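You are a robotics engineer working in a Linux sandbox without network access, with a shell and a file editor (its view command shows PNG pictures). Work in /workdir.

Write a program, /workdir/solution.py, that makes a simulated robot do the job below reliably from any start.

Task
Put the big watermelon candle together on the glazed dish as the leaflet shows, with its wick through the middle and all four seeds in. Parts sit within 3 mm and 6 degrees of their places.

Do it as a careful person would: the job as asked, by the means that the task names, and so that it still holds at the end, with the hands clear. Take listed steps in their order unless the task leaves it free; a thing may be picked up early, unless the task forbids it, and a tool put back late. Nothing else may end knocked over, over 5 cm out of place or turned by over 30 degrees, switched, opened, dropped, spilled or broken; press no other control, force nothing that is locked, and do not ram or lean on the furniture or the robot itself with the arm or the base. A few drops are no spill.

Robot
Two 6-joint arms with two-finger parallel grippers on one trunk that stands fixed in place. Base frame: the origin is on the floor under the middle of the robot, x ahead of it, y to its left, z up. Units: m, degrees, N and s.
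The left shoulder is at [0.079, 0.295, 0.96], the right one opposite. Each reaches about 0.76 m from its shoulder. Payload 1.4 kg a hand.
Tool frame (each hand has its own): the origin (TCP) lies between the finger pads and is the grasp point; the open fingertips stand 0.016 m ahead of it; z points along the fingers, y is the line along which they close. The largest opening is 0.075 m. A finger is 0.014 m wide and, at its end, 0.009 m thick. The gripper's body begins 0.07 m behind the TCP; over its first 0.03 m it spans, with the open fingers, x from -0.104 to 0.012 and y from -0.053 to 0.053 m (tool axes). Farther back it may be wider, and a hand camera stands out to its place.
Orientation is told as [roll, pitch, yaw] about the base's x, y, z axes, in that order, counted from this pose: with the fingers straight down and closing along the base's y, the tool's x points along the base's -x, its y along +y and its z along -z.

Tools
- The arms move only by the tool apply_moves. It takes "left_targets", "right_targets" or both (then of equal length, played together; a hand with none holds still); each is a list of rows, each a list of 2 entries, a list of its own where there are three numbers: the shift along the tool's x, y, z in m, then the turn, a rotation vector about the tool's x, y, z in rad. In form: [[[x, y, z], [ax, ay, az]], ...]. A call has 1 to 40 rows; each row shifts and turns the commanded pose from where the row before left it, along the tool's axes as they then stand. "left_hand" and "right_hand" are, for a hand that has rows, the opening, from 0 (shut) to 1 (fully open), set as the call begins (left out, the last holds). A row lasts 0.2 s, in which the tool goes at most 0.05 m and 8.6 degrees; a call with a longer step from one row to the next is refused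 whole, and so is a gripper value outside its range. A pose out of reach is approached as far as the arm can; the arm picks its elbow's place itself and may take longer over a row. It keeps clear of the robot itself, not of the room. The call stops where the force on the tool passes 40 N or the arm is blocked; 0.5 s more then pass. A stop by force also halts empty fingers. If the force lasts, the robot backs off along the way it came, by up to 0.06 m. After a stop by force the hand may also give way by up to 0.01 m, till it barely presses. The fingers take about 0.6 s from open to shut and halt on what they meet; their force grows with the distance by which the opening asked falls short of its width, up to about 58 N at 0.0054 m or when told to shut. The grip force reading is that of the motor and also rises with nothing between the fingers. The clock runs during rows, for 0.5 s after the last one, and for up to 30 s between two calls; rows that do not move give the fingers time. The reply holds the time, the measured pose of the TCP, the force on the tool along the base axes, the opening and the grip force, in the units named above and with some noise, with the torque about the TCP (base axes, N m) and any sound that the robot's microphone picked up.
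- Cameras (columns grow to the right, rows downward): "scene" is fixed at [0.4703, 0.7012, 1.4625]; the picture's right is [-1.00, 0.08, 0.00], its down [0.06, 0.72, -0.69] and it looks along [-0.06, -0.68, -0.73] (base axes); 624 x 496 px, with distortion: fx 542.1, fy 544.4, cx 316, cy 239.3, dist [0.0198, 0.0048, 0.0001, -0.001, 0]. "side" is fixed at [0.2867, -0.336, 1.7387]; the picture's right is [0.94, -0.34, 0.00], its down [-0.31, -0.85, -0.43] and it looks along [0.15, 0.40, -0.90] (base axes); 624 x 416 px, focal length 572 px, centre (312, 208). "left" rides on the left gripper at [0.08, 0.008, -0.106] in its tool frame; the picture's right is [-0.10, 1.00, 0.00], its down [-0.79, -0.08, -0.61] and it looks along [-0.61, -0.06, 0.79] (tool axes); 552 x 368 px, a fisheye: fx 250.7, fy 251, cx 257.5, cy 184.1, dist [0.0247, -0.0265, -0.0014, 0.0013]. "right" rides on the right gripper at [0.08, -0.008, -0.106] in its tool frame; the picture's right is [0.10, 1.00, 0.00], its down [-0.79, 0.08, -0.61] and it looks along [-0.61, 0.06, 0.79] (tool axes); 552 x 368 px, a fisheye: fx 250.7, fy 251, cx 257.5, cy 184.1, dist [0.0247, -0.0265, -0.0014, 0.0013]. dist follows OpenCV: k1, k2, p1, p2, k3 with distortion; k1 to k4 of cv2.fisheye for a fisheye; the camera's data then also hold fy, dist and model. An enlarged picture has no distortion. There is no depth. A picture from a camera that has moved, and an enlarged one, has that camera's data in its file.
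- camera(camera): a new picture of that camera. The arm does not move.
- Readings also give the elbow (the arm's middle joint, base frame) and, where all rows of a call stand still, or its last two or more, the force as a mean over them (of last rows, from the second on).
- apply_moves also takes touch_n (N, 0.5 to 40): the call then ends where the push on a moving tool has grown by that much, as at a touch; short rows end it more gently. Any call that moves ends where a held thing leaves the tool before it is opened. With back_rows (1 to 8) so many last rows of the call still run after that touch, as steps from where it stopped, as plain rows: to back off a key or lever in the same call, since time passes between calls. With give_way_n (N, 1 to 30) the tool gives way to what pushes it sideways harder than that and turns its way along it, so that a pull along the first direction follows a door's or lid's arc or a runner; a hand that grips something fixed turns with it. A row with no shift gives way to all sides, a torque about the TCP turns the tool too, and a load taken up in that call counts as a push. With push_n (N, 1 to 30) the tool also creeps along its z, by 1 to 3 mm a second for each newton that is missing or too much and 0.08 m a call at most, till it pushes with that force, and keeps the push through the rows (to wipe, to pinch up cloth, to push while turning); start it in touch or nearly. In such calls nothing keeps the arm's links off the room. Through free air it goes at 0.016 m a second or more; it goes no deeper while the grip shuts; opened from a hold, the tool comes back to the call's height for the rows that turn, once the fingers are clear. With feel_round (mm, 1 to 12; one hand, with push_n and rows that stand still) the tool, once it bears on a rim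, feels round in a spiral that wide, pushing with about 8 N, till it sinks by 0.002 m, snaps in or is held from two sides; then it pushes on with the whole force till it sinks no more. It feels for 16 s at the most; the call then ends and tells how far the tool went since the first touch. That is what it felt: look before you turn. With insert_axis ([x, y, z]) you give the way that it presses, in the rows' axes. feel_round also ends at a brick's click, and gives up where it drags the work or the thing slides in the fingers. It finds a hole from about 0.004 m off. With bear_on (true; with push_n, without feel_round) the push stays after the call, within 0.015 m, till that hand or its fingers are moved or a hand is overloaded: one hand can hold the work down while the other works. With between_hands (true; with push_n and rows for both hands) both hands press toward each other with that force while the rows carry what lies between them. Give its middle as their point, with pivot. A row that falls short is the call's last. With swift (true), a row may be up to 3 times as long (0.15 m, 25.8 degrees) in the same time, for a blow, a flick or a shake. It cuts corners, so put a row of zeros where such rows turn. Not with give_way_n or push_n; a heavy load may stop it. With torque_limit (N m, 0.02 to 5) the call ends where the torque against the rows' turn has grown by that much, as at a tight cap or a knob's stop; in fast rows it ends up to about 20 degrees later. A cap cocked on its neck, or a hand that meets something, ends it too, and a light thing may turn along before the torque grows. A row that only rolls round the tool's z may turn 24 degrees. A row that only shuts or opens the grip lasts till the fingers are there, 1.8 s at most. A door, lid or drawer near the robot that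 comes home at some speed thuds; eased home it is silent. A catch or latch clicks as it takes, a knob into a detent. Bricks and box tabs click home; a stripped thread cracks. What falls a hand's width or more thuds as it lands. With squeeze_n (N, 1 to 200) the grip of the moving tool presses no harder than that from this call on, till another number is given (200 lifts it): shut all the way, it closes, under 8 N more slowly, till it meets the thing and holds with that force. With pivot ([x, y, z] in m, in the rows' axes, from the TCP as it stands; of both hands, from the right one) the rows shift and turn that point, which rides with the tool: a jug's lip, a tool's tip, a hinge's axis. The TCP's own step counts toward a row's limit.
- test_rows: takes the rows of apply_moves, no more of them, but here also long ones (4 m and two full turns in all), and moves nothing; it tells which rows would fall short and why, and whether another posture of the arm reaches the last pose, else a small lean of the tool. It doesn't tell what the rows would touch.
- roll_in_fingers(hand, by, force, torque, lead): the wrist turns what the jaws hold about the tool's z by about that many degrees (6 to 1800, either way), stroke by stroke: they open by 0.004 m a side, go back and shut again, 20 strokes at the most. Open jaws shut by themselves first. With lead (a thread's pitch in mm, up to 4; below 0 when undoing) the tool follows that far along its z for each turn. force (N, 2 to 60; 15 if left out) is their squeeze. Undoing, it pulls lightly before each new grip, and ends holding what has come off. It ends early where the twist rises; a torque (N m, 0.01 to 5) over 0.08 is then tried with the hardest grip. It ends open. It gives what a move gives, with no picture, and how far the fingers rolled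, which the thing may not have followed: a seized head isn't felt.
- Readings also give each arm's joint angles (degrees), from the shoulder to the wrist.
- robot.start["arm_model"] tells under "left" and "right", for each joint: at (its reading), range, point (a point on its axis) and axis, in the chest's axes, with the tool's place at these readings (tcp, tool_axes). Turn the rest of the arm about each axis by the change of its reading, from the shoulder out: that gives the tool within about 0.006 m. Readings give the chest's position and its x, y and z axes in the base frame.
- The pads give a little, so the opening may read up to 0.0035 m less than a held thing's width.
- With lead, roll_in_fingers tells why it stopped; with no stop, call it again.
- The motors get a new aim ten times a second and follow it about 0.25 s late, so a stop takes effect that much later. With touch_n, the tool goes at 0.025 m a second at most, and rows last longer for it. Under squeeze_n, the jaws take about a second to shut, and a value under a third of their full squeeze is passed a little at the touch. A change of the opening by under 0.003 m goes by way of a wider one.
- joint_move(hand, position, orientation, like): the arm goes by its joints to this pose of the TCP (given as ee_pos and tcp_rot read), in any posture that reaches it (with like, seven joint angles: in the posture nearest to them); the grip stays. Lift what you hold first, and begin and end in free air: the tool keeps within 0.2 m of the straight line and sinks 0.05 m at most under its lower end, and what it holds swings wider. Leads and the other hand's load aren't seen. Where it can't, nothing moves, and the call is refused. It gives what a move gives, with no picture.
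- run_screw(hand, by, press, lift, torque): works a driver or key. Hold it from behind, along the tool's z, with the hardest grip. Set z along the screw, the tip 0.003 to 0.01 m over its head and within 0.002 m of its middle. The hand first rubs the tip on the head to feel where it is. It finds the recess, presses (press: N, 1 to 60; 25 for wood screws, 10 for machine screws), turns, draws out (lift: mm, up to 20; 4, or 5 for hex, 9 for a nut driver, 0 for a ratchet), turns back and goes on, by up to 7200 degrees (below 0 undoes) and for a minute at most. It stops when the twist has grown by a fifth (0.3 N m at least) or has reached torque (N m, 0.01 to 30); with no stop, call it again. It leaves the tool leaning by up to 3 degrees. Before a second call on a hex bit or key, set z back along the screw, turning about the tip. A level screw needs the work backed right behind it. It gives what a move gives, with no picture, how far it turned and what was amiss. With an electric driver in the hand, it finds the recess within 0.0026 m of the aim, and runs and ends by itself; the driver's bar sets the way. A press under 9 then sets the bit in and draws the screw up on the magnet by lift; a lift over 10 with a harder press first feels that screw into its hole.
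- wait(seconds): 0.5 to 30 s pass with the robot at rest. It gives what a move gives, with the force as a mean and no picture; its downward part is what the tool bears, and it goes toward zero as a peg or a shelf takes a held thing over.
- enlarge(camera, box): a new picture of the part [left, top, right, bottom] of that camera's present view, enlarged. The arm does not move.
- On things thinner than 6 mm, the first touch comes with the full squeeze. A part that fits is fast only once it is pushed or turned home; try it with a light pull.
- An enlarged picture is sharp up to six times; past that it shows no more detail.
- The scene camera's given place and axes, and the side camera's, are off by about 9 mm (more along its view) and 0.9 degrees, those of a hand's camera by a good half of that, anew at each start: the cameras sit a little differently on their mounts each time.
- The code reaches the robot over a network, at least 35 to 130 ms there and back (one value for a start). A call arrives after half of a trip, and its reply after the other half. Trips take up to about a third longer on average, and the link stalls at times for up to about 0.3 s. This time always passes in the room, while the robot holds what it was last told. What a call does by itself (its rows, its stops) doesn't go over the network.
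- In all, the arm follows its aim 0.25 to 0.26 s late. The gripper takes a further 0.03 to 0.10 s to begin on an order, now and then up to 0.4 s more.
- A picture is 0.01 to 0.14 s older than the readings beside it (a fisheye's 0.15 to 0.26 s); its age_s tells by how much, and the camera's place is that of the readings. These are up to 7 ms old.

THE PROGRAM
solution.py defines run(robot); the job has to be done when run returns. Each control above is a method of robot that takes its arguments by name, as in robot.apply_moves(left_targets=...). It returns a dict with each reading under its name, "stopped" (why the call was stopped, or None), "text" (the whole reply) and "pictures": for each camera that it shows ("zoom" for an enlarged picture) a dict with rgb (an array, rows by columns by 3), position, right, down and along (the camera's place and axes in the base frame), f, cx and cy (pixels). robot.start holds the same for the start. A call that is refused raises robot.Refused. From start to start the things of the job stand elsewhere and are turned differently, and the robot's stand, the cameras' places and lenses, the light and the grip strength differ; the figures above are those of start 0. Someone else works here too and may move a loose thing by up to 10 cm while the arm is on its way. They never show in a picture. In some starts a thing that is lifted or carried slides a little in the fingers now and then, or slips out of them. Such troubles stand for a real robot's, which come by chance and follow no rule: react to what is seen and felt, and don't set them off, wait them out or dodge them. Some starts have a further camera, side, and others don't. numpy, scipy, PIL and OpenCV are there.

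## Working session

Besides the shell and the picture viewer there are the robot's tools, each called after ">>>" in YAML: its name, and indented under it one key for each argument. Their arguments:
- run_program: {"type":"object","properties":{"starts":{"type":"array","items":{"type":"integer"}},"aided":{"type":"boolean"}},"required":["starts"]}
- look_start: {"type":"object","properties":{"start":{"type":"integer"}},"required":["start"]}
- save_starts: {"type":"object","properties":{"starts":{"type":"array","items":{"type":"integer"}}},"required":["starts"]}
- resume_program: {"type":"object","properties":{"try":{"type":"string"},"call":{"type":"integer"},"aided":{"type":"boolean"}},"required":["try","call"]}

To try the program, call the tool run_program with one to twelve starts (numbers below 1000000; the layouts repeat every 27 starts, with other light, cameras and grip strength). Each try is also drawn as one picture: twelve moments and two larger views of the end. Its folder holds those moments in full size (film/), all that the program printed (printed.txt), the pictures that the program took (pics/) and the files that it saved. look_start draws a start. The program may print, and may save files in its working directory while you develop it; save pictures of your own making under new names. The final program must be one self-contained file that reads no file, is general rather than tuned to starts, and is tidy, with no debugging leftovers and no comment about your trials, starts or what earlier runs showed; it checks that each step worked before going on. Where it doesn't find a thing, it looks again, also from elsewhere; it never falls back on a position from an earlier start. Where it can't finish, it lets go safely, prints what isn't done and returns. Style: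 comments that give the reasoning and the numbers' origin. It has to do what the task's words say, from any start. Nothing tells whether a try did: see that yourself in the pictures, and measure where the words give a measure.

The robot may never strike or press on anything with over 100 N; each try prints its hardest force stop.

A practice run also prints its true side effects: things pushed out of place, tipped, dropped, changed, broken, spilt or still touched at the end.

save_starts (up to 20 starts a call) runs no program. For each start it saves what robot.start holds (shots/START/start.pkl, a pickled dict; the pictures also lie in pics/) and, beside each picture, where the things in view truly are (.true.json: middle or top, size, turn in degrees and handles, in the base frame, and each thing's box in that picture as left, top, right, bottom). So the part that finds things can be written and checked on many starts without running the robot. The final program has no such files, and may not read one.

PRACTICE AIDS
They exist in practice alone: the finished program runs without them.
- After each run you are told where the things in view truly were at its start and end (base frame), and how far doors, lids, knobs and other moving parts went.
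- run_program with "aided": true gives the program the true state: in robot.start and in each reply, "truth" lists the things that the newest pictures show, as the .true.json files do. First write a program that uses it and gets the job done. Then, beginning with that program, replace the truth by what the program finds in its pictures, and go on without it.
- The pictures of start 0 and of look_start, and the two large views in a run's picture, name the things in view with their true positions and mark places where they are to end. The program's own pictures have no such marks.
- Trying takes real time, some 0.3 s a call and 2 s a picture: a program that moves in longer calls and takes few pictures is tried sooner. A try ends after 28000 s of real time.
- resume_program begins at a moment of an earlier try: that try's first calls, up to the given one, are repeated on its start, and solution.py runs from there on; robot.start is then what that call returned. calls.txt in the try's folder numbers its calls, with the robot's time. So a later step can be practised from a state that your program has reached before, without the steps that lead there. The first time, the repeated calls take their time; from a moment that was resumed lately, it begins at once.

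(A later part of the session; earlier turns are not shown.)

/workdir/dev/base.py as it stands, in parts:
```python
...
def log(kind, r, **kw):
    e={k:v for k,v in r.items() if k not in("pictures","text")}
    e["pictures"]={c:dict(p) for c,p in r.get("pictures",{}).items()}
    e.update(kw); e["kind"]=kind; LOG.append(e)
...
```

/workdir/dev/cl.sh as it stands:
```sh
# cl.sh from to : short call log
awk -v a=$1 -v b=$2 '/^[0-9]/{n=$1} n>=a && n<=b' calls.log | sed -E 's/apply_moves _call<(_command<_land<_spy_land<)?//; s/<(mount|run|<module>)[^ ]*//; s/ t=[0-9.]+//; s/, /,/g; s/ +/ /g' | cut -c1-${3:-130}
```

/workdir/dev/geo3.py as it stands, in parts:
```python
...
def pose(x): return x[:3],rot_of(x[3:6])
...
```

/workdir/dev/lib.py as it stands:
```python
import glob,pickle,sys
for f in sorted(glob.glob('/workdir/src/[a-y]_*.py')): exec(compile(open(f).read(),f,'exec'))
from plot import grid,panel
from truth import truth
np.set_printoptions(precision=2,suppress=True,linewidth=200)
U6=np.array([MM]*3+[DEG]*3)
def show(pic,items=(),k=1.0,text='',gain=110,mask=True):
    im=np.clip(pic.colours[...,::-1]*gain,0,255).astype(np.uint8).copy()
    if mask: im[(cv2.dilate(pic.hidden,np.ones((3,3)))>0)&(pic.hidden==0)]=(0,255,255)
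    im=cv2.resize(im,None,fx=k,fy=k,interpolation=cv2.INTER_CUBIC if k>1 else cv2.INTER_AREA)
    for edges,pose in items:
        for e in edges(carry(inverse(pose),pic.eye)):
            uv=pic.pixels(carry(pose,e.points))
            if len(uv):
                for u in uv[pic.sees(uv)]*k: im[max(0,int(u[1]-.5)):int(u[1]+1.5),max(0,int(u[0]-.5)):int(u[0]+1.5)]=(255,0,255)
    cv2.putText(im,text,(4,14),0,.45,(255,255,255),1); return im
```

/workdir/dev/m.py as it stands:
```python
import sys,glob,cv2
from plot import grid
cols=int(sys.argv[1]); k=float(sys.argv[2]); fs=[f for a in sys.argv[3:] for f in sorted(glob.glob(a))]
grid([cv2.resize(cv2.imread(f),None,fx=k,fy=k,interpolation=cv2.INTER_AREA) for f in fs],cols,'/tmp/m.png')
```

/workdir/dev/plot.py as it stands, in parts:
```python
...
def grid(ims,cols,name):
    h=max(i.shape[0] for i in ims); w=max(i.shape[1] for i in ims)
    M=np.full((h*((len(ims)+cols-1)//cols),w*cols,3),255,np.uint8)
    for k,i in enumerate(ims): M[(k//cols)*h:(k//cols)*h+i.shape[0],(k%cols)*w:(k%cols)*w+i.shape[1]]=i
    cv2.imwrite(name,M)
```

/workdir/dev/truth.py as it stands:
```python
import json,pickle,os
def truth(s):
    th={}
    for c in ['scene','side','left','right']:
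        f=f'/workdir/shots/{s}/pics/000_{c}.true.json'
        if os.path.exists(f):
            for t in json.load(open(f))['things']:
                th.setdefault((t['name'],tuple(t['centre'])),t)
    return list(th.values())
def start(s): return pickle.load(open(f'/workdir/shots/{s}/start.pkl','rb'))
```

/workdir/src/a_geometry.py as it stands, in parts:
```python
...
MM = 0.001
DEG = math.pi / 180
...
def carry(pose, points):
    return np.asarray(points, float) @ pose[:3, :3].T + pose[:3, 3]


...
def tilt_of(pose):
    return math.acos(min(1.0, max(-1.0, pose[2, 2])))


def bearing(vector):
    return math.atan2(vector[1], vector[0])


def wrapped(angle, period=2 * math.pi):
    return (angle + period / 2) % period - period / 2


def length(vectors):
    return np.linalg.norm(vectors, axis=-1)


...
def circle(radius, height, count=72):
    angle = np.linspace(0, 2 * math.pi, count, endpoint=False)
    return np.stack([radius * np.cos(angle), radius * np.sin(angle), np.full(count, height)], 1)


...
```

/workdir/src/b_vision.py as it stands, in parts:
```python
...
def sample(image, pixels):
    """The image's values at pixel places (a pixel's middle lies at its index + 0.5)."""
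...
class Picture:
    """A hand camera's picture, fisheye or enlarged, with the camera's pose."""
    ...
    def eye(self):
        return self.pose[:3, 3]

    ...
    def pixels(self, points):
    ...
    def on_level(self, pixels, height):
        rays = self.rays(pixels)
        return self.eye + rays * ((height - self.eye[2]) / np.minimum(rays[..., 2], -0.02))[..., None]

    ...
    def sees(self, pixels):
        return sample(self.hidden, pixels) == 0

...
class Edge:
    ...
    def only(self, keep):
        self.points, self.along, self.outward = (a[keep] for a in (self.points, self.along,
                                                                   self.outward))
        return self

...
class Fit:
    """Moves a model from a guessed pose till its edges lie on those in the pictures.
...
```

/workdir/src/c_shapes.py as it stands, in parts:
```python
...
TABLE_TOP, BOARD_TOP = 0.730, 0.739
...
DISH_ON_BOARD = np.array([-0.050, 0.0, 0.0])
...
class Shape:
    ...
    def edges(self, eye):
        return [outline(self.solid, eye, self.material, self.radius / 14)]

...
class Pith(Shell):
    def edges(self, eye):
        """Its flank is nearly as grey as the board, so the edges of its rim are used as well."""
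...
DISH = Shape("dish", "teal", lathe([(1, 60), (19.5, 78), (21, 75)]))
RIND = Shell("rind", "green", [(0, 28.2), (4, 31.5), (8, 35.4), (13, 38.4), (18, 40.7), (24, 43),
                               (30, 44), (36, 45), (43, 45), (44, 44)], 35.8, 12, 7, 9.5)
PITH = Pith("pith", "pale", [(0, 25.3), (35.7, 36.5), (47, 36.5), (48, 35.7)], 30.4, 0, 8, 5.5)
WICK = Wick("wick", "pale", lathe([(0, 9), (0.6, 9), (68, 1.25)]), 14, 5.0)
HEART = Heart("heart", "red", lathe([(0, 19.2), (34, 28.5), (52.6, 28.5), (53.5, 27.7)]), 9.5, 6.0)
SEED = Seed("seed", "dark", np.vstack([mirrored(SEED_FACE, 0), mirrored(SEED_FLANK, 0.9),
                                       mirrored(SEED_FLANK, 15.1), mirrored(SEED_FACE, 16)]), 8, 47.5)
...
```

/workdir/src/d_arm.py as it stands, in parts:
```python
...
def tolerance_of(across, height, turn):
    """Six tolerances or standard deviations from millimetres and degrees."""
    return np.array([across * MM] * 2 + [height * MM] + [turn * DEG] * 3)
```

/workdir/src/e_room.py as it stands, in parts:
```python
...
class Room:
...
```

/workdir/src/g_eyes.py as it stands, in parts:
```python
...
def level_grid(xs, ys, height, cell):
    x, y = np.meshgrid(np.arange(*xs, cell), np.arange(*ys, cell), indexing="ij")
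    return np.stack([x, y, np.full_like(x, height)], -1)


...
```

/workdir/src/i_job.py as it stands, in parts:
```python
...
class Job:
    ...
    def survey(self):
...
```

```bash
cd /workdir/dev; (cd ../runs/018_start3; sh ../../dev/cl.sh 155 170 200 | grep -v turn; tail -22 fits.log | cut -c1-130; ls fit*jpg);  python3 m.py 3 0.66 '../runs/018_start3/fit_01[1-3]*wick*.jpg' '../runs/018_start3/fit_01[4-7]*.jpg'
```

```text
155 step<settle right n=40 p=[0.5052,-0.0635,0.8029] F=[-2.6,-0.7,-1.0] w=0.075 g=0.1 
156 step<settle right n=40 p=[0.5059,-0.0634,0.8033] F=[-0.8,-0.4,-1.3] w=0.075 g=0.0 
157 step<settle right n=40 p=[0.5052,-0.0636,0.8029] F=[-2.9,-2.0,-1.0] w=0.075 g=0.0 
158 enlarge zoom<take 
159 step<settle right n=40 p=[0.5046,-0.0642,0.8036] F=[-2.4,-0.9,-0.8] w=0.075 g=0.1 
160 step<settle right n=40 p=[0.5047,-0.0648,0.8023] F=[-2.9,-1.1,-1.6] w=0.075 g=0.0 
161 step<settle right n=40 p=[0.506,-0.0645,0.8038] F=[-2.2,-1.0,-1.7] w=0.075 g=0.0 
162 step<settle right n=40 p=[0.5056,-0.0653,0.8033] F=[-3.1,-2.5,-1.0] w=0.075 g=0.0 
163 step<settle right n=40 p=[0.5049,-0.0649,0.8033] F=[-4.1,-3.1,-1.6] w=0.075 g=0.1 
164 step<settle right n=40 p=[0.5049,-0.0644,0.8025] F=[-3.9,-1.4,-1.2] w=0.075 g=0.1 
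165 step<settle right n=40 p=[0.5048,-0.0643,0.8035] F=[-3.6,-1.8,-0.9] w=0.075 g=0.1 
166 open_to<take right n=3 p=[0.5036,-0.0643,0.805] F=[-2.9,-2.3,0.5] w=0.0001 g=28.0 
167 open_to right n=3 p=[0.5038,-0.0643,0.8052] F=[-3.8,-1.8,-0.8] w=0.0118 g=0.1 
168 step<rise right n=17 p=[0.5019,-0.0343,0.8391] F=[-3.7,-2.5,-0.8] w=0.0118 g=0.3 
169 camera look 
170 joint_move take_aim<take 
0097_0008_rind__refit put sup 0.89 n 56 moved [ 0.4  0.4 -0.  -0.1 -0.  -0.8] at [393.2  85.1 748.6]
0103_0009_pith_run run sup 0.92 n 140 moved [ 1.9 -1.1  1.2  0.4 -0.1 -0.7] at [395.1  84.1 755.3]
0109_0010__take_bearings take sup 0.98 n 99 moved [-0.  -0.5  0.6 -0.   0.  -0.2] at [555.7 194.9 937.1]
0110_0011_wick__refit take sup 0.97 n 105 moved [ -0.8   0.6  -0.3   0.5   0.1 -10.5] at [543.  270.6 738.7]
0114_0012_wick__refit take sup 0.91 n 105 moved [ 1.   1.  -2.5 -0.3 -0.   2.6] at [543.9 271.6 736.2]
0118_0013_wick__check_held take sup 0.98 n 84 moved [ 0.1  2.2 -5.7  3.1  0.1  0.2] at [541.8 273.8 746.9]
0123_0014_wick__check_held put sup 0.94 n 88 moved [-0.6 -0.2 -2.1 -1.   1.4  0.2] at [392.3  86.3 806.5]
0123_0015_pith__refit put sup 1.00 n 130 moved [-0.6 -1.1  0.   0.6  0.2 -0.6] at [392.6  84.1 754.2]
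0127_0016_wick__check_held put sup 0.80 n 89 moved [ 0.1  0.1  0.4 -0.1  0.2  0.2] at [392.7  84.6 769.5]
0127_0017_pith__refit put sup 1.00 n 123 moved [ 0.2 -0.4  0.4  0.   0.   1.1] at [392.8  83.7 754.6]
0134_0018_wick_run run sup 0.04 n 26 moved [ 0.6 -0.6  0.  -0.5 -0.5 -0. ] at [393.4  83.1 759.6]
0141_0019__take_bearings take sup 0.91 n 194 moved [-0.4  1.1  0.4 -0.1  0.2 -0.1] at [ 582.  -131.9  939. ]
0142_0020_heart__refit take sup 0.94 n 106 moved [-1.   0.5  0.  -0.3 -0.1  1.4] at [530.8 -90.5 739.3]
0142_0021_heart__refit take sup 0.91 n 230 moved [ 0.1 -0.2  0.1 -0.3 -0.2 -0.2] at [530.9 -90.7 739.4]
0158_0022_heart__refit take sup 0.98 n 106 moved [ 0.1 -0.7 -0.3  0.5  0.3 -0. ] at [531.  -91.4 739.2]
0158_0023_heart__refit take sup 0.95 n 230 moved [-0.   0.1  0.   0.2  0.   0.3] at [531.  -91.3 739.2]
0174_0024__take_bearings take sup 0.93 n 191 moved [ 0.2  0.3  0.7 -0.1  0.1 -0.1] at [ 599.  -131.3  944.6]
0175_0025_heart__refit take sup 0.95 n 106 moved [-1.1 -0.3 -0.3 -0.   0.   0.5] at [543.7 -84.2 739. ]
0175_0026_heart__refit take sup 0.88 n 230 moved [ 0.2 -0.2  0.1 -0.3 -0.3 -1.5] at [543.8 -84.4 739. ]
0183_0027__take_bearings take sup 0.93 n 187 moved [-0.1  0.9  0.2 -0.   0.1  0. ] at [ 598.2 -130.4  941.7]
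0184_0028_heart__refit take sup 0.97 n 106 moved [-1.4  0.4 -0.3  0.   0.   0.2] at [543.4 -83.5 739. ]
0184_0029_heart__refit take sup 0.92 n 230 moved [ 0.3 -0.2  0.1 -0.3 -0.4 -1.6] at [543.6 -83.7 739.1]
fit_0083_0002_pith__refit.jpg
fit_0087_0003_pith__refit.jpg
fit_0090_0004_pith__check_held.jpg
fit_0094_0005_pith__check_held.jpg
fit_0094_0006_rind__refit.jpg
fit_0097_0007_pith__check_held.jpg
fit_0097_0008_rind__refit.jpg
fit_0103_0009_pith_run.jpg
fit_0110_0011_wick__refit.jpg
fit_0114_0012_wick__refit.jpg
fit_0118_0013_wick__check_held.jpg
fit_0123_0014_wick__check_held.jpg
fit_0123_0015_pith__refit.jpg
fit_0127_0016_wick__check_held.jpg
fit_0127_0017_pith__refit.jpg
fit_0134_0018_wick_run.jpg
fit_0142_0020_heart__refit.jpg
fit_0142_0021_heart__refit.jpg
fit_0158_0022_heart__refit.jpg
fit_0158_0023_heart__refit.jpg
fit_0175_0025_heart__refit.jpg
fit_0175_0026_heart__refit.jpg
fit_0184_0028_heart__refit.jpg
fit_0184_0029_heart__refit.jpg
```

View /tmp/m.png

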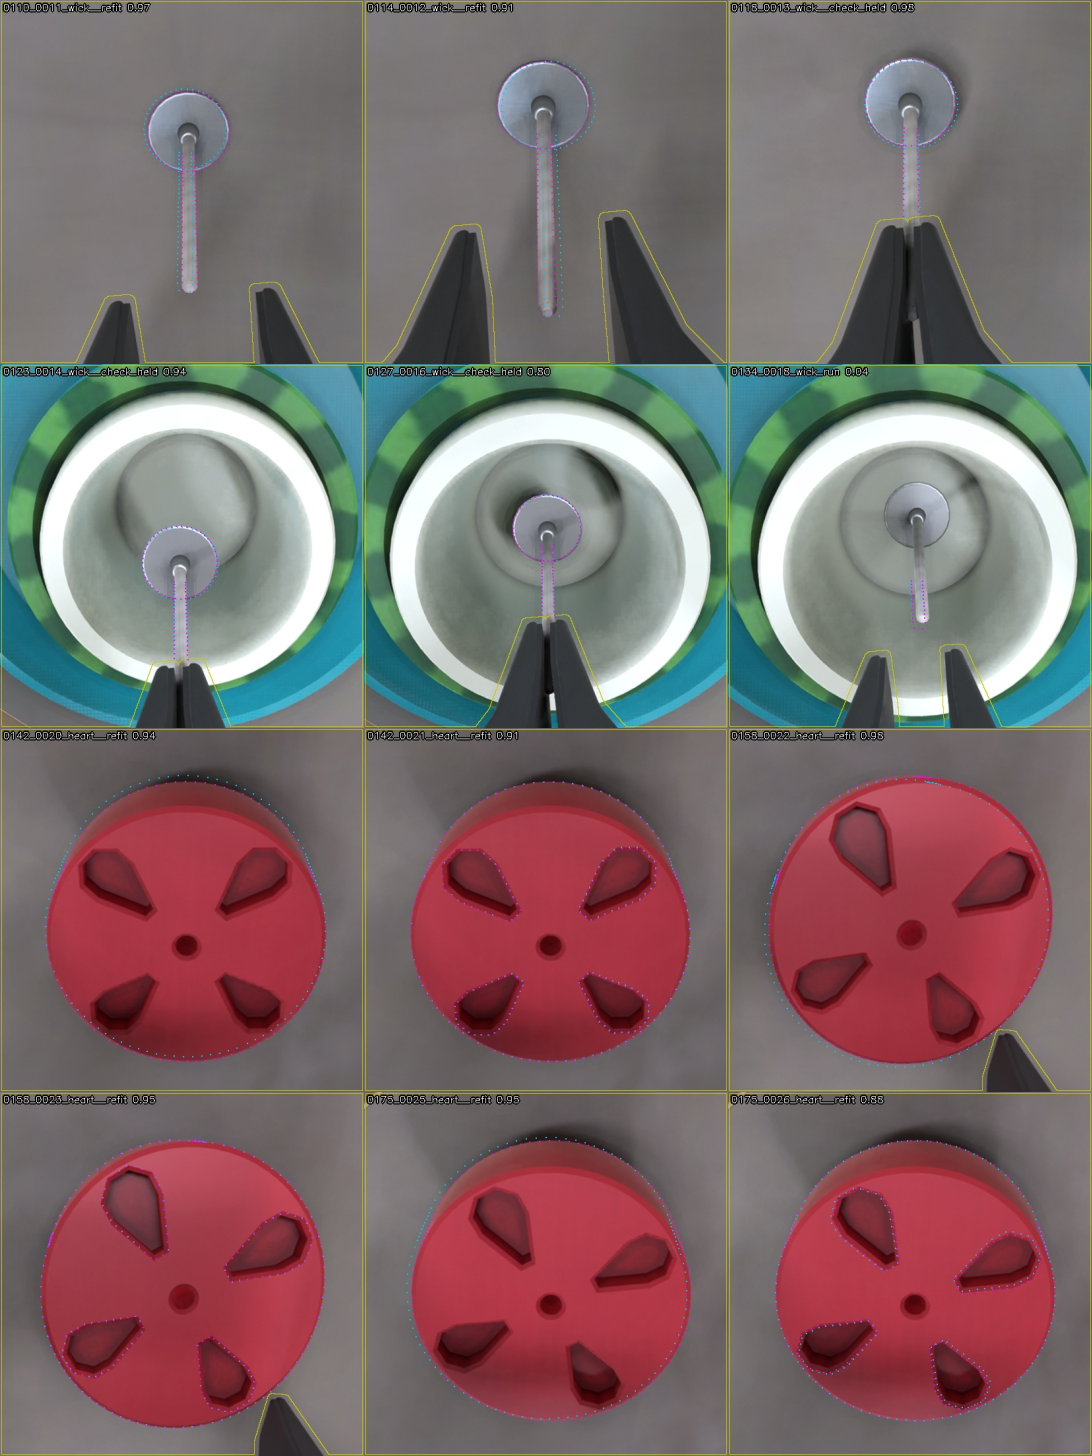

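```bash
cd /workdir/dev; cat >> lib.py <<'EOF'
def unpack(d):
    p=Picture.__new__(Picture); p.__dict__.update(d); p.colours=cv2.imdecode(d['colours'],-1).astype(np.float32)/100; p.hidden=cv2.imdecode(d['hidden'],-1); return p
def pack(p): return dict(p.__dict__, colours=cv2.imencode(".png", np.clip(p.colours * 100 + .5, 0, 255).astype(np.uint8))[1], hidden=cv2.imencode(".png", p.hidden)[1])
SH={'rind':RIND,'pith':PITH,'heart':HEART,'wick':WICK,'seed':SEED,'dish':DISH}
def load_survey(f):
    S=pickle.load(open(f,'rb')); T=list({(t['name'],tuple(t['centre'])):t for t in S['truth']}.values())
    d=S['board']+DISH_ON_BOARD-[t['centre'] for t in T if 'dish' in t['name']][0]; d[2]=0
    return [unpack(p) for p in S['pics']],Room(S['board']),T,d
def load_fit(f):
    F=pickle.load(open(f,'rb')); F['pics']=[unpack(p) for p in F['pics']]; return F
EOF
cat > sv.py <<'EOF'
from lib import *
import os
os.makedirs('sv',exist_ok=True)
C=pickle.load(open('cal3.pkl','rb'))
for s,(B,H) in C.items():
    L=pickle.load(open(f'../runs/011_start{s}/log.pkl','rb'))
    T=[t for e in L for t in (e.get('r',{}).get('truth') or [])]
    pics=[x[0] for h in H.values() for x in h[3]]
    print(s,B,len(pics),len({(t['name'],tuple(t['centre'])) for t in T}),pics[0].colours.dtype,pics[0].colours.mean())
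    pickle.dump(dict(pics=[pack(p) for p in pics],board=np.array([B[0],B[1],BOARD_TOP]),truth=T),open(f'sv/{s}.pkl','wb'))
EOF
python3 sv.py; cp ../runs/017_start1/survey.pkl sv/1.pkl; cp ../runs/017_start3/survey.pkl sv/103.pkl
cat > ft.py <<'EOF'
# ft.py rundir [glob]: fits against the truth
from lib import *
R=sys.argv[1]; np.set_printoptions(precision=1)
fs=sorted(glob.glob(f'../runs/{R}/fit_'+(sys.argv[2] if len(sys.argv)>2 else '*')+'.pkl'))
sv=glob.glob(f'../runs/{R}/survey.pkl') or sorted(glob.glob(f'../runs/*_{R.split("_")[1]}/survey.pkl'))[-1:]
d=load_survey(sv[0])[3]
for f in fs:
    F=pickle.load(open(f,'rb')); sh=SH[F['name']]; m=carry(F['pose'],sh.middle)-d
    ts=[t for t in F['truth'] or [] if F['name'] in t['name']]
    if ts:
        t=min(ts,key=lambda t:length(m-t['centre'])); print(f.split('fit_')[1][:-4],(m-t['centre'])/MM,f"tilt {tilt_of(F['pose'])/DEG:.1f}/{t['tilt']} dyaw {wrapped(bearing(F['pose'][:,0])-t['yaw']*DEG)/DEG:.0f}")
EOF
python3 ft.py 018_start3
```

```text
0 [[1.   0.   0.   0.54]
 [0.   1.   0.   0.08]
 [0.   0.   1.   0.74]
 [0.   0.   0.   1.  ]] 18 0 float32 0.76699454
0083_0002_pith__refit [ 1.4 -0.4 -0.9] tilt 0.2/0 dyaw -3
0087_0003_pith__refit [ 1.3 -0.5 -0.6] tilt 0.2/0 dyaw -3
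0090_0004_pith__check_held [ 1.7  0.2 -0.6] tilt 1.4/1 dyaw -4
0094_0005_pith__check_held [-0.3 -0.3  0.1] tilt 0.4/1 dyaw -5
0094_0006_rind__refit [-0.1 -0.2 -0.3] tilt 0.5/0 dyaw 2
0097_0007_pith__check_held [ 0.8  0.6 -0.2] tilt 0.4/1 dyaw -5
0097_0008_rind__refit [ 0.3  0.3 -0.4] tilt 0.6/0 dyaw 2
0103_0009_pith_run [ 1.2  0.1 -0.7] tilt 0.2/0 dyaw -5
0110_0011_wick__refit [-0.8  0.3 -0.3] tilt 0.5/0 dyaw -10
0114_0012_wick__refit [ 0.2  1.5 -2.8] tilt 0.2/0 dyaw -8
0118_0013_wick__check_held [ 0.1  1.8 -9.1] tilt 3.3/0 dyaw -7
0123_0014_wick__check_held [ -1.6  -0.4 -11.5] tilt 1.7/3 dyaw -5
0123_0015_pith__refit [-1.2  0.1 -1.8] tilt 0.1/0 dyaw -5
0127_0016_wick__check_held [ -0.7  -0.6 -11.5] tilt 0.6/5 dyaw -4
0127_0017_pith__refit [-1.  -0.4 -1.4] tilt 0.1/0 dyaw -4
0134_0018_wick_run [-2.6 -2.1 -2.4] tilt 0.3/0 dyaw -2
0142_0020_heart__refit [-1.1  0.6  0. ] tilt 0.3/0 dyaw 1
0142_0021_heart__refit [-1.   0.5  0.2] tilt 0.7/0 dyaw 46
0158_0022_heart__refit [-0.8 -0.4 -0.1] tilt 0.2/0 dyaw 46
0158_0023_heart__refit [-0.8 -0.3 -0.1] tilt 0.1/0 dyaw 45
0175_0025_heart__refit [-1.1 -0.3 -0.3] tilt 0.1/0 dyaw 0
0175_0026_heart__refit [-1.1 -0.3 -0.2] tilt 0.4/0 dyaw -45
0184_0028_heart__refit [-1.4  0.4 -0.3] tilt 0.0/0 dyaw 0
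0184_0029_heart__refit [-1.3  0.3 -0.2] tilt 0.5/0 dyaw -45Traceback (most recent call last):
  File "/workdir/dev/sv.py", line 10, in <module>
    pickle.dump(dict(pics=[pack(p) for p in pics],board=np.array([B[0],B[1],BOARD_TOP]),truth=T),open(f'sv/{s}.pkl','wb'))
                                                        ~~~~~~~~^^^^^^^^^^^^^^^^^^^^^^^
ValueError: setting an array element with a sequence. The requested array has an inhomogeneous shape after 1 dimensions. The detected shape was (3,) + inhomogeneous part.
```

```bash
cd /workdir/dev; cat > t1.py <<'EOF'
from lib import *
ims=[]
for f in ['0110_0011_wick__refit','0114_0012_wick__refit','0118_0013_wick__check_held','0134_0018_wick_run']:
    F=load_fit(f'../runs/018_start3/fit_{f}.pkl'); p=F['pics'][0]; pose=F['pose'].copy()
    z={'0110':.739,'0114':.739,'0118':.756,'0134':.762}[f[:4]]
    pose[:3,3]=p.on_level(p.pixels(pose[:3,3]),z); pose[:3,:3]=np.eye(3)
    g=level_grid((-.014,.014),(-.014,.014),0.0006,0.00007)+pose[:3,3]
    im=np.clip(sample(p.colours,p.pixels(g))[...,::-1]*110,0,255).astype(np.uint8).copy()
    for r in (8,9):
        for a in np.arange(0,360,15)*DEG: cv2.circle(im,(int(200+r/.07*math.cos(a)),int(200+r/.07*math.sin(a))),1,(255,0,255),-1)
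    ims.append(im)
grid(ims,4,'/tmp/m.png')
EOF
python3 t1.py; python3 - <<'EOF'
import pickle
L=pickle.load(open('/workdir/runs/011_start0/log.pkl','rb')); print(len(L),[ (e['tag'],list(e.keys())) for e in L[:3]], list(L[3]['r'].keys())[-6:])
EOF
grep -n "truth" cal3.py exp8.py base.py | cut -c1-220; cat truth.py
```

```text
22 [('cal', ['tag', 'hand', 'pic', 'mount', 'r', 'truth']), ('cal', ['tag', 'hand', 'pic', 'mount', 'r', 'truth']), ('cal', ['tag', 'hand', 'pic', 'mount', 'r', 'truth'])] ['left_torque', 'left_gripper_width', 'left_grip_force', 'left_joint angles', 'left_elbow', "left joints allow a turn about the tool's z of"]
cal3.py:30:    D=[t for e in L for t in e.get('truth') or [] if 'dish' in t['name']][0]['centre']; B=shift(D[0]+.05,D[1],BOARD_TOP); out={}
exp8.py:32:        r=s.robot.camera(camera=s.hand); LOG.append(dict(tag=tag,hand=s.hand,pic=r["pictures"][s.hand],mount=s.mount,r={k:v for k,v in s.r.items() if k.startswith(s.hand)},truth=r.get("truth")))
exp8.py:43:        if D is None: D=[t for t in LOG[-1]["truth"] if "dish" in t["name"]][0]["centre"]
base.py:43:    for t in robot.start["truth"]: T.setdefault(t["name"].split()[-1] if "shell" not in t["name"] else t["name"].split()[1],[]).append(t)
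import json,pickle,os
def truth(s):
    th={}
    for c in ['scene','side','left','right']:
        f=f'/workdir/shots/{s}/pics/000_{c}.true.json'
        if os.path.exists(f):
            for t in json.load(open(f))['things']:
                th.setdefault((t['name'],tuple(t['centre'])),t)
    return list(th.values())
def start(s): return pickle.load(open(f'/workdir/shots/{s}/start.pkl','rb'))
```

View /tmp/m.png

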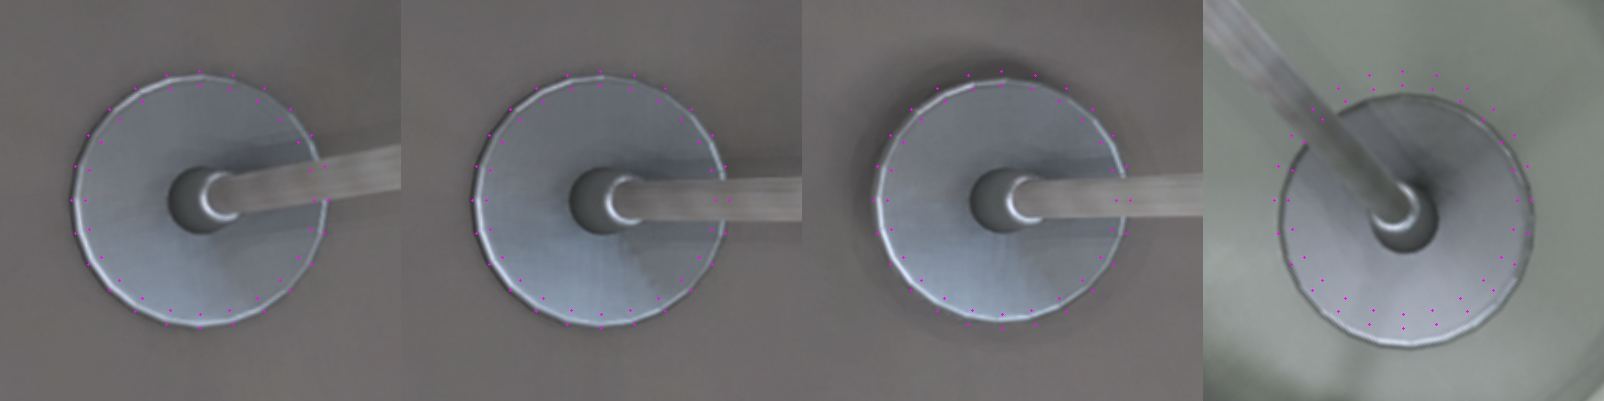

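```bash
cd /workdir/dev; cat > t1.py <<'EOF'
from lib import *
np.set_printoptions(precision=1)
for f in ['0110_0011_wick__refit','0114_0012_wick__refit','0118_0013_wick__check_held','0123_0014_wick__check_held','0127_0016_wick__check_held','0134_0018_wick_run']:
    F=load_fit(f'../runs/018_start3/fit_{f}.pkl'); p=F['pics'][0]
    print(f,p.eye/MM,p.focal,F['guess'][:3,3]/MM,F['pose'][:3,3]/MM,[(t['centre'],t['size'],t['tilt']) for t in F['truth'] if 'wick' in t['name']])
EOF
python3 t1.py; cd ../runs/018_start3;  sh ../../dev/cl.sh 111 133 120 | grep -v turn; cd ../../dev; sed -i "s/e.get('r',{}).get('truth')/e.get('truth')/; s/np.array(\[B\[0\],B\[1\],BOARD_TOP\])/B[:3,3]/; s/print(s,B,/print(s,/" sv.py; python3 sv.py
```

```text
0110_0011_wick__refit [555.8 195.6 936.2] [1392.9 1392.9] [543.8 270.1 739. ] [543.  270.6 738.7] [([0.538, 0.264, 0.773], [0.018, 0.018, 0.068], 0)]
0114_0012_wick__refit [544.6 193.7 911. ] [1432.8 1432.8] [543.  270.6 738.7] [543.9 271.6 736.2] [([0.538, 0.264, 0.773], [0.018, 0.018, 0.068], 0)]
0118_0013_wick__check_held [544.3 193.7 924.9] [1430.8 1430.8] [541.7 271.6 752.7] [541.8 273.8 746.9] [([0.536, 0.264, 0.79], [0.018, 0.018, 0.068], 0)]
0123_0014_wick__check_held [446.9 130.3 991. ] [1198.8 1198.8] [392.8  86.5 808.6] [392.3  86.3 806.5] [([0.389, 0.081, 0.852], [0.018, 0.018, 0.068], 3)]
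0127_0016_wick__check_held [444.1 124.4 955.5] [1087.2 1087.2] [392.6  84.5 769.1] [392.7  84.6 769.5] [([0.388, 0.079, 0.815], [0.018, 0.018, 0.068], 5)]
0134_0018_wick_run [440.4 125.7 967.7] [1146.5 1146.5] [392.8  83.7 759.6] [393.4  83.1 759.6] [([0.39, 0.079, 0.796], [0.018, 0.018, 0.068], 0)]
111 step<settle left n=22 p=[0.5402,0.2651,0.8341] F=[-1.3,0.6,-0.4] w=0.0185 g=0.1 
112 step<settle left n=17 p=[0.5421,0.2655,0.8096] F=[-2.0,-0.1,-0.6] w=0.0185 g=0.0 
113 step<settle left n=12 p=[0.5403,0.2653,0.8079] F=[-2.1,0.5,-0.1] w=0.0185 g=0.0 
114 enlarge zoom<take 
115 step<settle left n=15 p=[0.5405,0.2658,0.8057] F=[0.6,0.4,0.4] w=0.0185 g=0.0 
116 open_to<take left n=3 p=[0.5405,0.2662,0.8057] F=[0.8,-0.3,0.5] w=0.0015 g=10.0 
117 step<rise left n=13 p=[0.5379,0.2662,0.8221] F=[-2.8,-0.4,-0.9] w=0.0015 g=10.2 
118 enlarge zoom<take 
119 glide<_travel left n=10 p=[0.5191,0.2669,0.9094] F=[-1.1,-0.2,-2.0] w=0.0015 g=9.6 
120 glide<_travel left n=40 p=[0.3886,0.089,0.9122] F=[5.3,-4.0,0.5] w=0.0015 g=9.8 
121 glide<_travel left n=1 p=[0.3887,0.0898,0.9118] F=[0.1,-0.8,1.4] w=0.0015 g=10.0 
122 glide<_travel left n=8 p=[0.3882,0.0893,0.8842] F=[0.2,0.2,-0.7] w=0.0015 g=9.8 
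123 enlarge zoom<put 
124 step<settle left n=15 p=[0.3874,0.087,0.8856] F=[0.0,-0.4,-1.1] w=0.0015 g=10.2 
125 step<settle left n=12 p=[0.3869,0.0859,0.8865] F=[1.4,-0.4,-0.2] w=0.0015 g=9.8 
126 step<settle left n=17 p=[0.3869,0.0863,0.8466] F=[0.5,-0.3,-1.0] w=0.0015 g=9.9 
127 enlarge zoom<put 
128 step<settle left n=12 p=[0.387,0.0859,0.8466] F=[0.3,-1.0,-0.4] w=0.0015 g=9.9 
129 step<put left n=12 p=[0.3876,0.0837,0.8352] F=[0.6,-0.7,-0.5] w=0.0015 g=10.0 
130 step<put left n=7 p=[0.3869,0.0839,0.8325] F=[0.9,1.0,-0.3] w=0.0015 g=9.4 
131 open_to<let_go<put left n=3 p=[0.3871,0.0842,0.8325] F=[-0.2,0.2,-0.4] w=0.0105 g=0.1 
132 step<rise left n=13 p=[0.3856,0.0851,0.8461] F=[1.4,-2.2,-0.3] w=0.0105 g=0.1 
133 step<rise left n=13 p=[0.3849,0.0851,0.8589] F=[0.0,0.7,-1.3] w=0.0105 g=0.0 
0 18 11 float32 0.76699454
3 18 11 float32 0.81759816
8 18 11 float32 0.8096103
9 18 11 float32 0.8011904
11 18 11 float32 0.82976145
14 18 11 float32 0.8701099
16 18 12 float32 0.7940426
22 18 11 float32 0.7943956
23 18 11 float32 0.8124448
```

```bash
cd /workdir/dev; cat > t1.py <<'EOF'
from lib import *
ims=[]
for f,z in [('0114_0012_wick__refit',.739),('0118_0013_wick__check_held',.756),('0123_0014_wick__check_held',.818),('0127_0016_wick__check_held',.781)]:
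    F=load_fit(f'../runs/018_start3/fit_{f}.pkl'); p=F['pics'][0]; pose=F['pose'].copy()
    c=p.on_level(p.pixels(pose[:3,3]),z)
    g=level_grid((-.014,.014),(-.014,.014),0.0006,0.00007)+c
    im=np.clip(sample(p.colours,p.pixels(g))[...,::-1]*110,0,255).astype(np.uint8).copy()
    for r in (8,9):
        for a in np.arange(0,360,15)*DEG: cv2.circle(im,(int(200+r/.07*math.cos(a)),int(200+r/.07*math.sin(a))),1,(255,0,255),-1)
    ims.append(im); print(p.focal,p.centre,p.size)
grid(ims,4,'/tmp/m.png')
EOF
python3 t1.py; ls ../runs/018_start3/pics | head -60 | tr '\n' ' '
```

```text
[1432.8 1432.8] [266.4 517.2] [552 552]
[1430.8 1430.8] [272.9 516.9] [552 552]
[1198.8 1198.8] [270.5 604.7] [552 552]
[1087.2 1087.2] [275.8 524.4] [552 552]
099_zoom.json 099_zoom.png 105_left.json 105_left.png 106_zoom.json 106_zoom.png 111_zoom.json 111_zoom.png 115_zoom.json 115_zoom.png 119_zoom.json 119_zoom.png 123_zoom.json 123_zoom.png 130_zoom.json 130_zoom.png 137_left.json 137_left.png 138_zoom.json 138_zoom.png 143_zoom.json 143_zoom.png 147_zoom.json 147_zoom.png 153_zoom.json 153_zoom.png 157_zoom.json 157_zoom.png 165_zoom.json 165_zoom.png 174_right.json 174_right.png 175_zoom.json 175_zoom.png 196_zoom.json 196_zoom.png 209_right.json 209_right.png 214_right.json 214_right.png 215_zoom.json 215_zoom.png 219_right.json 219_right.png 224_right.json 224_right.png 225_zoom.json 225_zoom.png 228_right.json 228_right.png 
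```

View /tmp/m.png

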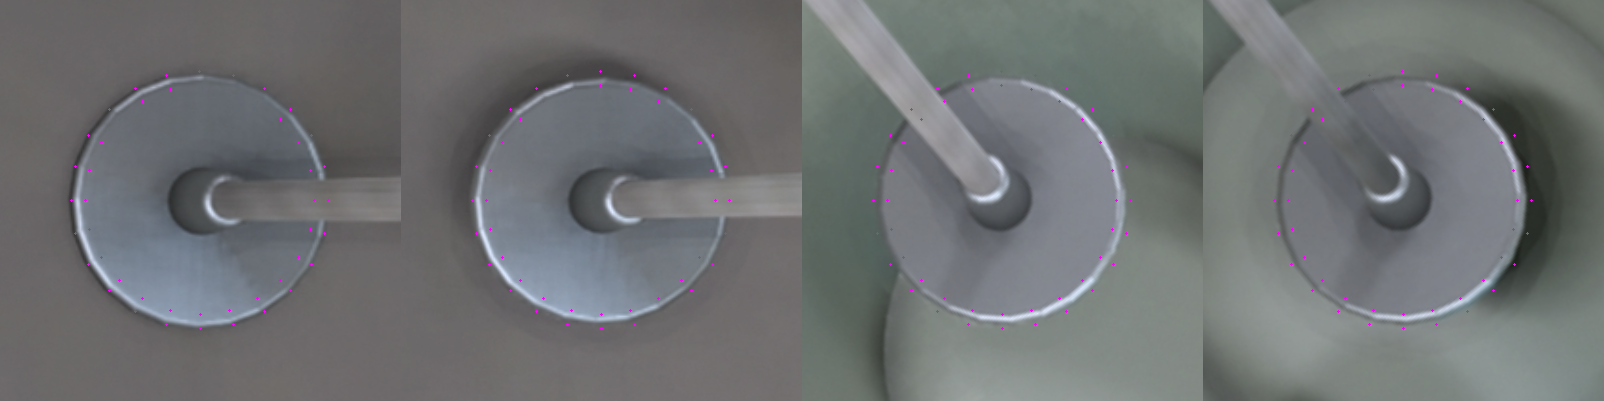

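```bash
cd /workdir/dev; cat > t1.py <<'EOF'
from lib import *
np.set_printoptions(precision=1)
for f in ['0083_0002_pith__refit','0103_0009_pith_run','0123_0015_pith__refit','0127_0017_pith__refit','0142_0020_heart__refit']:
    F=load_fit(f'../runs/018_start3/fit_{f}.pkl'); sh=SH[F['name']]
    sunk=.039 if f[:4] in('0103','0123','0127') else -1
    fit=Fit(F['pics'],lambda e:[x.only(x.points[:,2]>sunk) for x in sh.edges(e)],F['pose'],tolerance_of(10,10,.3),3*MM); print(f,fit.pose[:3,3]/MM,fit.support,np.sqrt(np.diag(fit.covariance))/U6)
for f in ['0110_0011_wick__refit','0114_0012_wick__refit','0118_0013_wick__check_held','0134_0018_wick_run']:
    F=load_fit(f'../runs/018_start3/fit_{f}.pkl'); sh=SH[F['name']]
    fit=Fit(F['pics'],sh.edges,F['pose'],tolerance_of(10,10,.3),3*MM); print(f,fit.pose[:3,3]/MM,fit.support,np.sqrt(np.diag(fit.covariance))/U6)
EOF
python3 t1.py; python3 -c "
import cv2,numpy as np
a=[cv2.imread(f'/workdir/runs/018_start3/pics/{n}_zoom.png') for n in (143,147)]
cv2.imwrite('/tmp/m.png',np.hstack(a))"; cat ../runs/018_start3/pics/143_zoom.json | tr -d ' \n'; cat ../runs/018_start3/pics/147_zoom.json | tr -d ' \n'
```

```text
0083_0002_pith__refit [332.1 371.6 738.1] 0.8535353535353535 [0.1 0.1 0.1 0.1 0.1 0.3]
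0103_0009_pith_run [395.1  84.1 755.3] 0.9285714285714286 [0.1 0.1 0.1 0.1 0.1 0.3]
0123_0015_pith__refit [392.6  84.2 754.2] 1.0 [0.1 0.1 0.1 0.1 0.1 0.3]
0127_0017_pith__refit [392.8  83.7 754.6] 1.0 [0.1 0.1 0.1 0.1 0.1 0.3]
0142_0020_heart__refit [530.8 -90.5 739.3] 0.9433962264150944 [0.1 0.1 0.1 0.2 0.2 0.3]
0110_0011_wick__refit [542.7 272.1 735. ] 0.9714285714285714 [0.  0.1 0.4 0.1 0.  0.3]
0114_0012_wick__refit [543.9 272.3 734.6] 0.9047619047619048 [0.  0.2 0.4 0.2 0.  0.3]
0118_0013_wick__check_held [541.8 274.1 746.3] 0.9529411764705882 [0.  0.2 0.4 0.3 0.  0.3]
0134_0018_wick_run [394.3  83.  757.8] 0.7619047619047619 [0.1 0.1 0.5 0.1 0.1 0.3]
{"position":[0.5483,0.1868,0.9156],"right":[-0.9977,-0.0217,0.0643],"down":[0.0215,0.7978,0.6025],"along":[-0.0644,0.6025,-0.7955],"f":1432.8,"cx":266.4,"cy":517.2,"age_s":0.166}{"position":[0.5484,0.187,0.9289],"right":[-0.9966,-0.0534,0.0631],"down":[-0.0039,0.7926,0.6098],"along":[-0.0826,0.6076,-0.79],"f":1430.8,"cx":272.9,"cy":516.9,"age_s":0.187}
```

View /tmp/m.png

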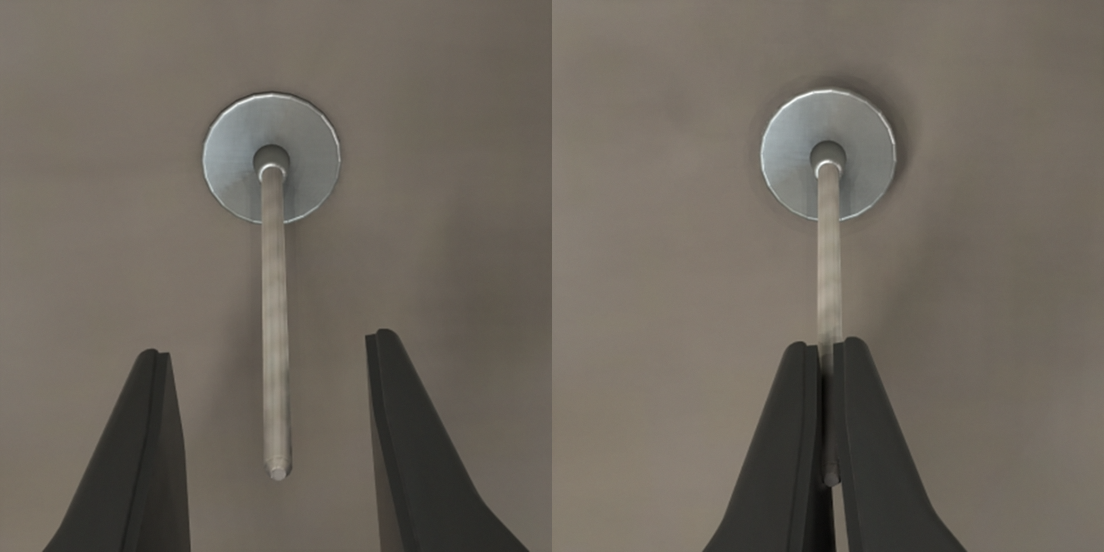

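```bash
cd /workdir/dev; rm cal3.pkl; cat > t2.py <<'EOF'
from lib import *
import time,warnings
warnings.simplefilter('ignore')
ims=[]
for s in sys.argv[1:]:
    pics,room,T,d=load_survey(f'sv/{s}.pkl')
    for h in (.005,.046):
        t0=time.time()
        g=level_grid((-.2,.23),(-.58,.42),h,.002)+room.board
        st=[]
        for p in pics:
            px=p.pixels(g); c=sample(p.colours,px); c[~p.sees(px)]=np.nan; st.append(c)
        st=np.array(st); m=np.nanmedian(st,0); n=np.isfinite(st[...,0]).sum(0)
        im=np.clip(np.nan_to_num(m)[...,::-1]*110,0,255).astype(np.uint8)[::-1,::-1].copy(); im[(n<3)[::-1,::-1]]=(255,0,0)
        cv2.putText(im,f'{s} {h}',(4,14),0,.45,(255,255,255),1); ims.append(im)
    print(time.time()-t0,np.percentile(n,[1,10,50,90]))
grid(ims,2,'/tmp/m.png')
EOF
python3 t2.py 9 14 22 0 16
```

```text
0.8288781642913818 [ 3.  5.  8. 11.]
1.0060322284698486 [ 2.  4.  9. 12.]
1.1958541870117188 [ 3.  5.  8. 11.]
0.7379329204559326 [ 3.  5.  8. 11.]
0.9186801910400391 [ 3.  5.  8. 11.]
```

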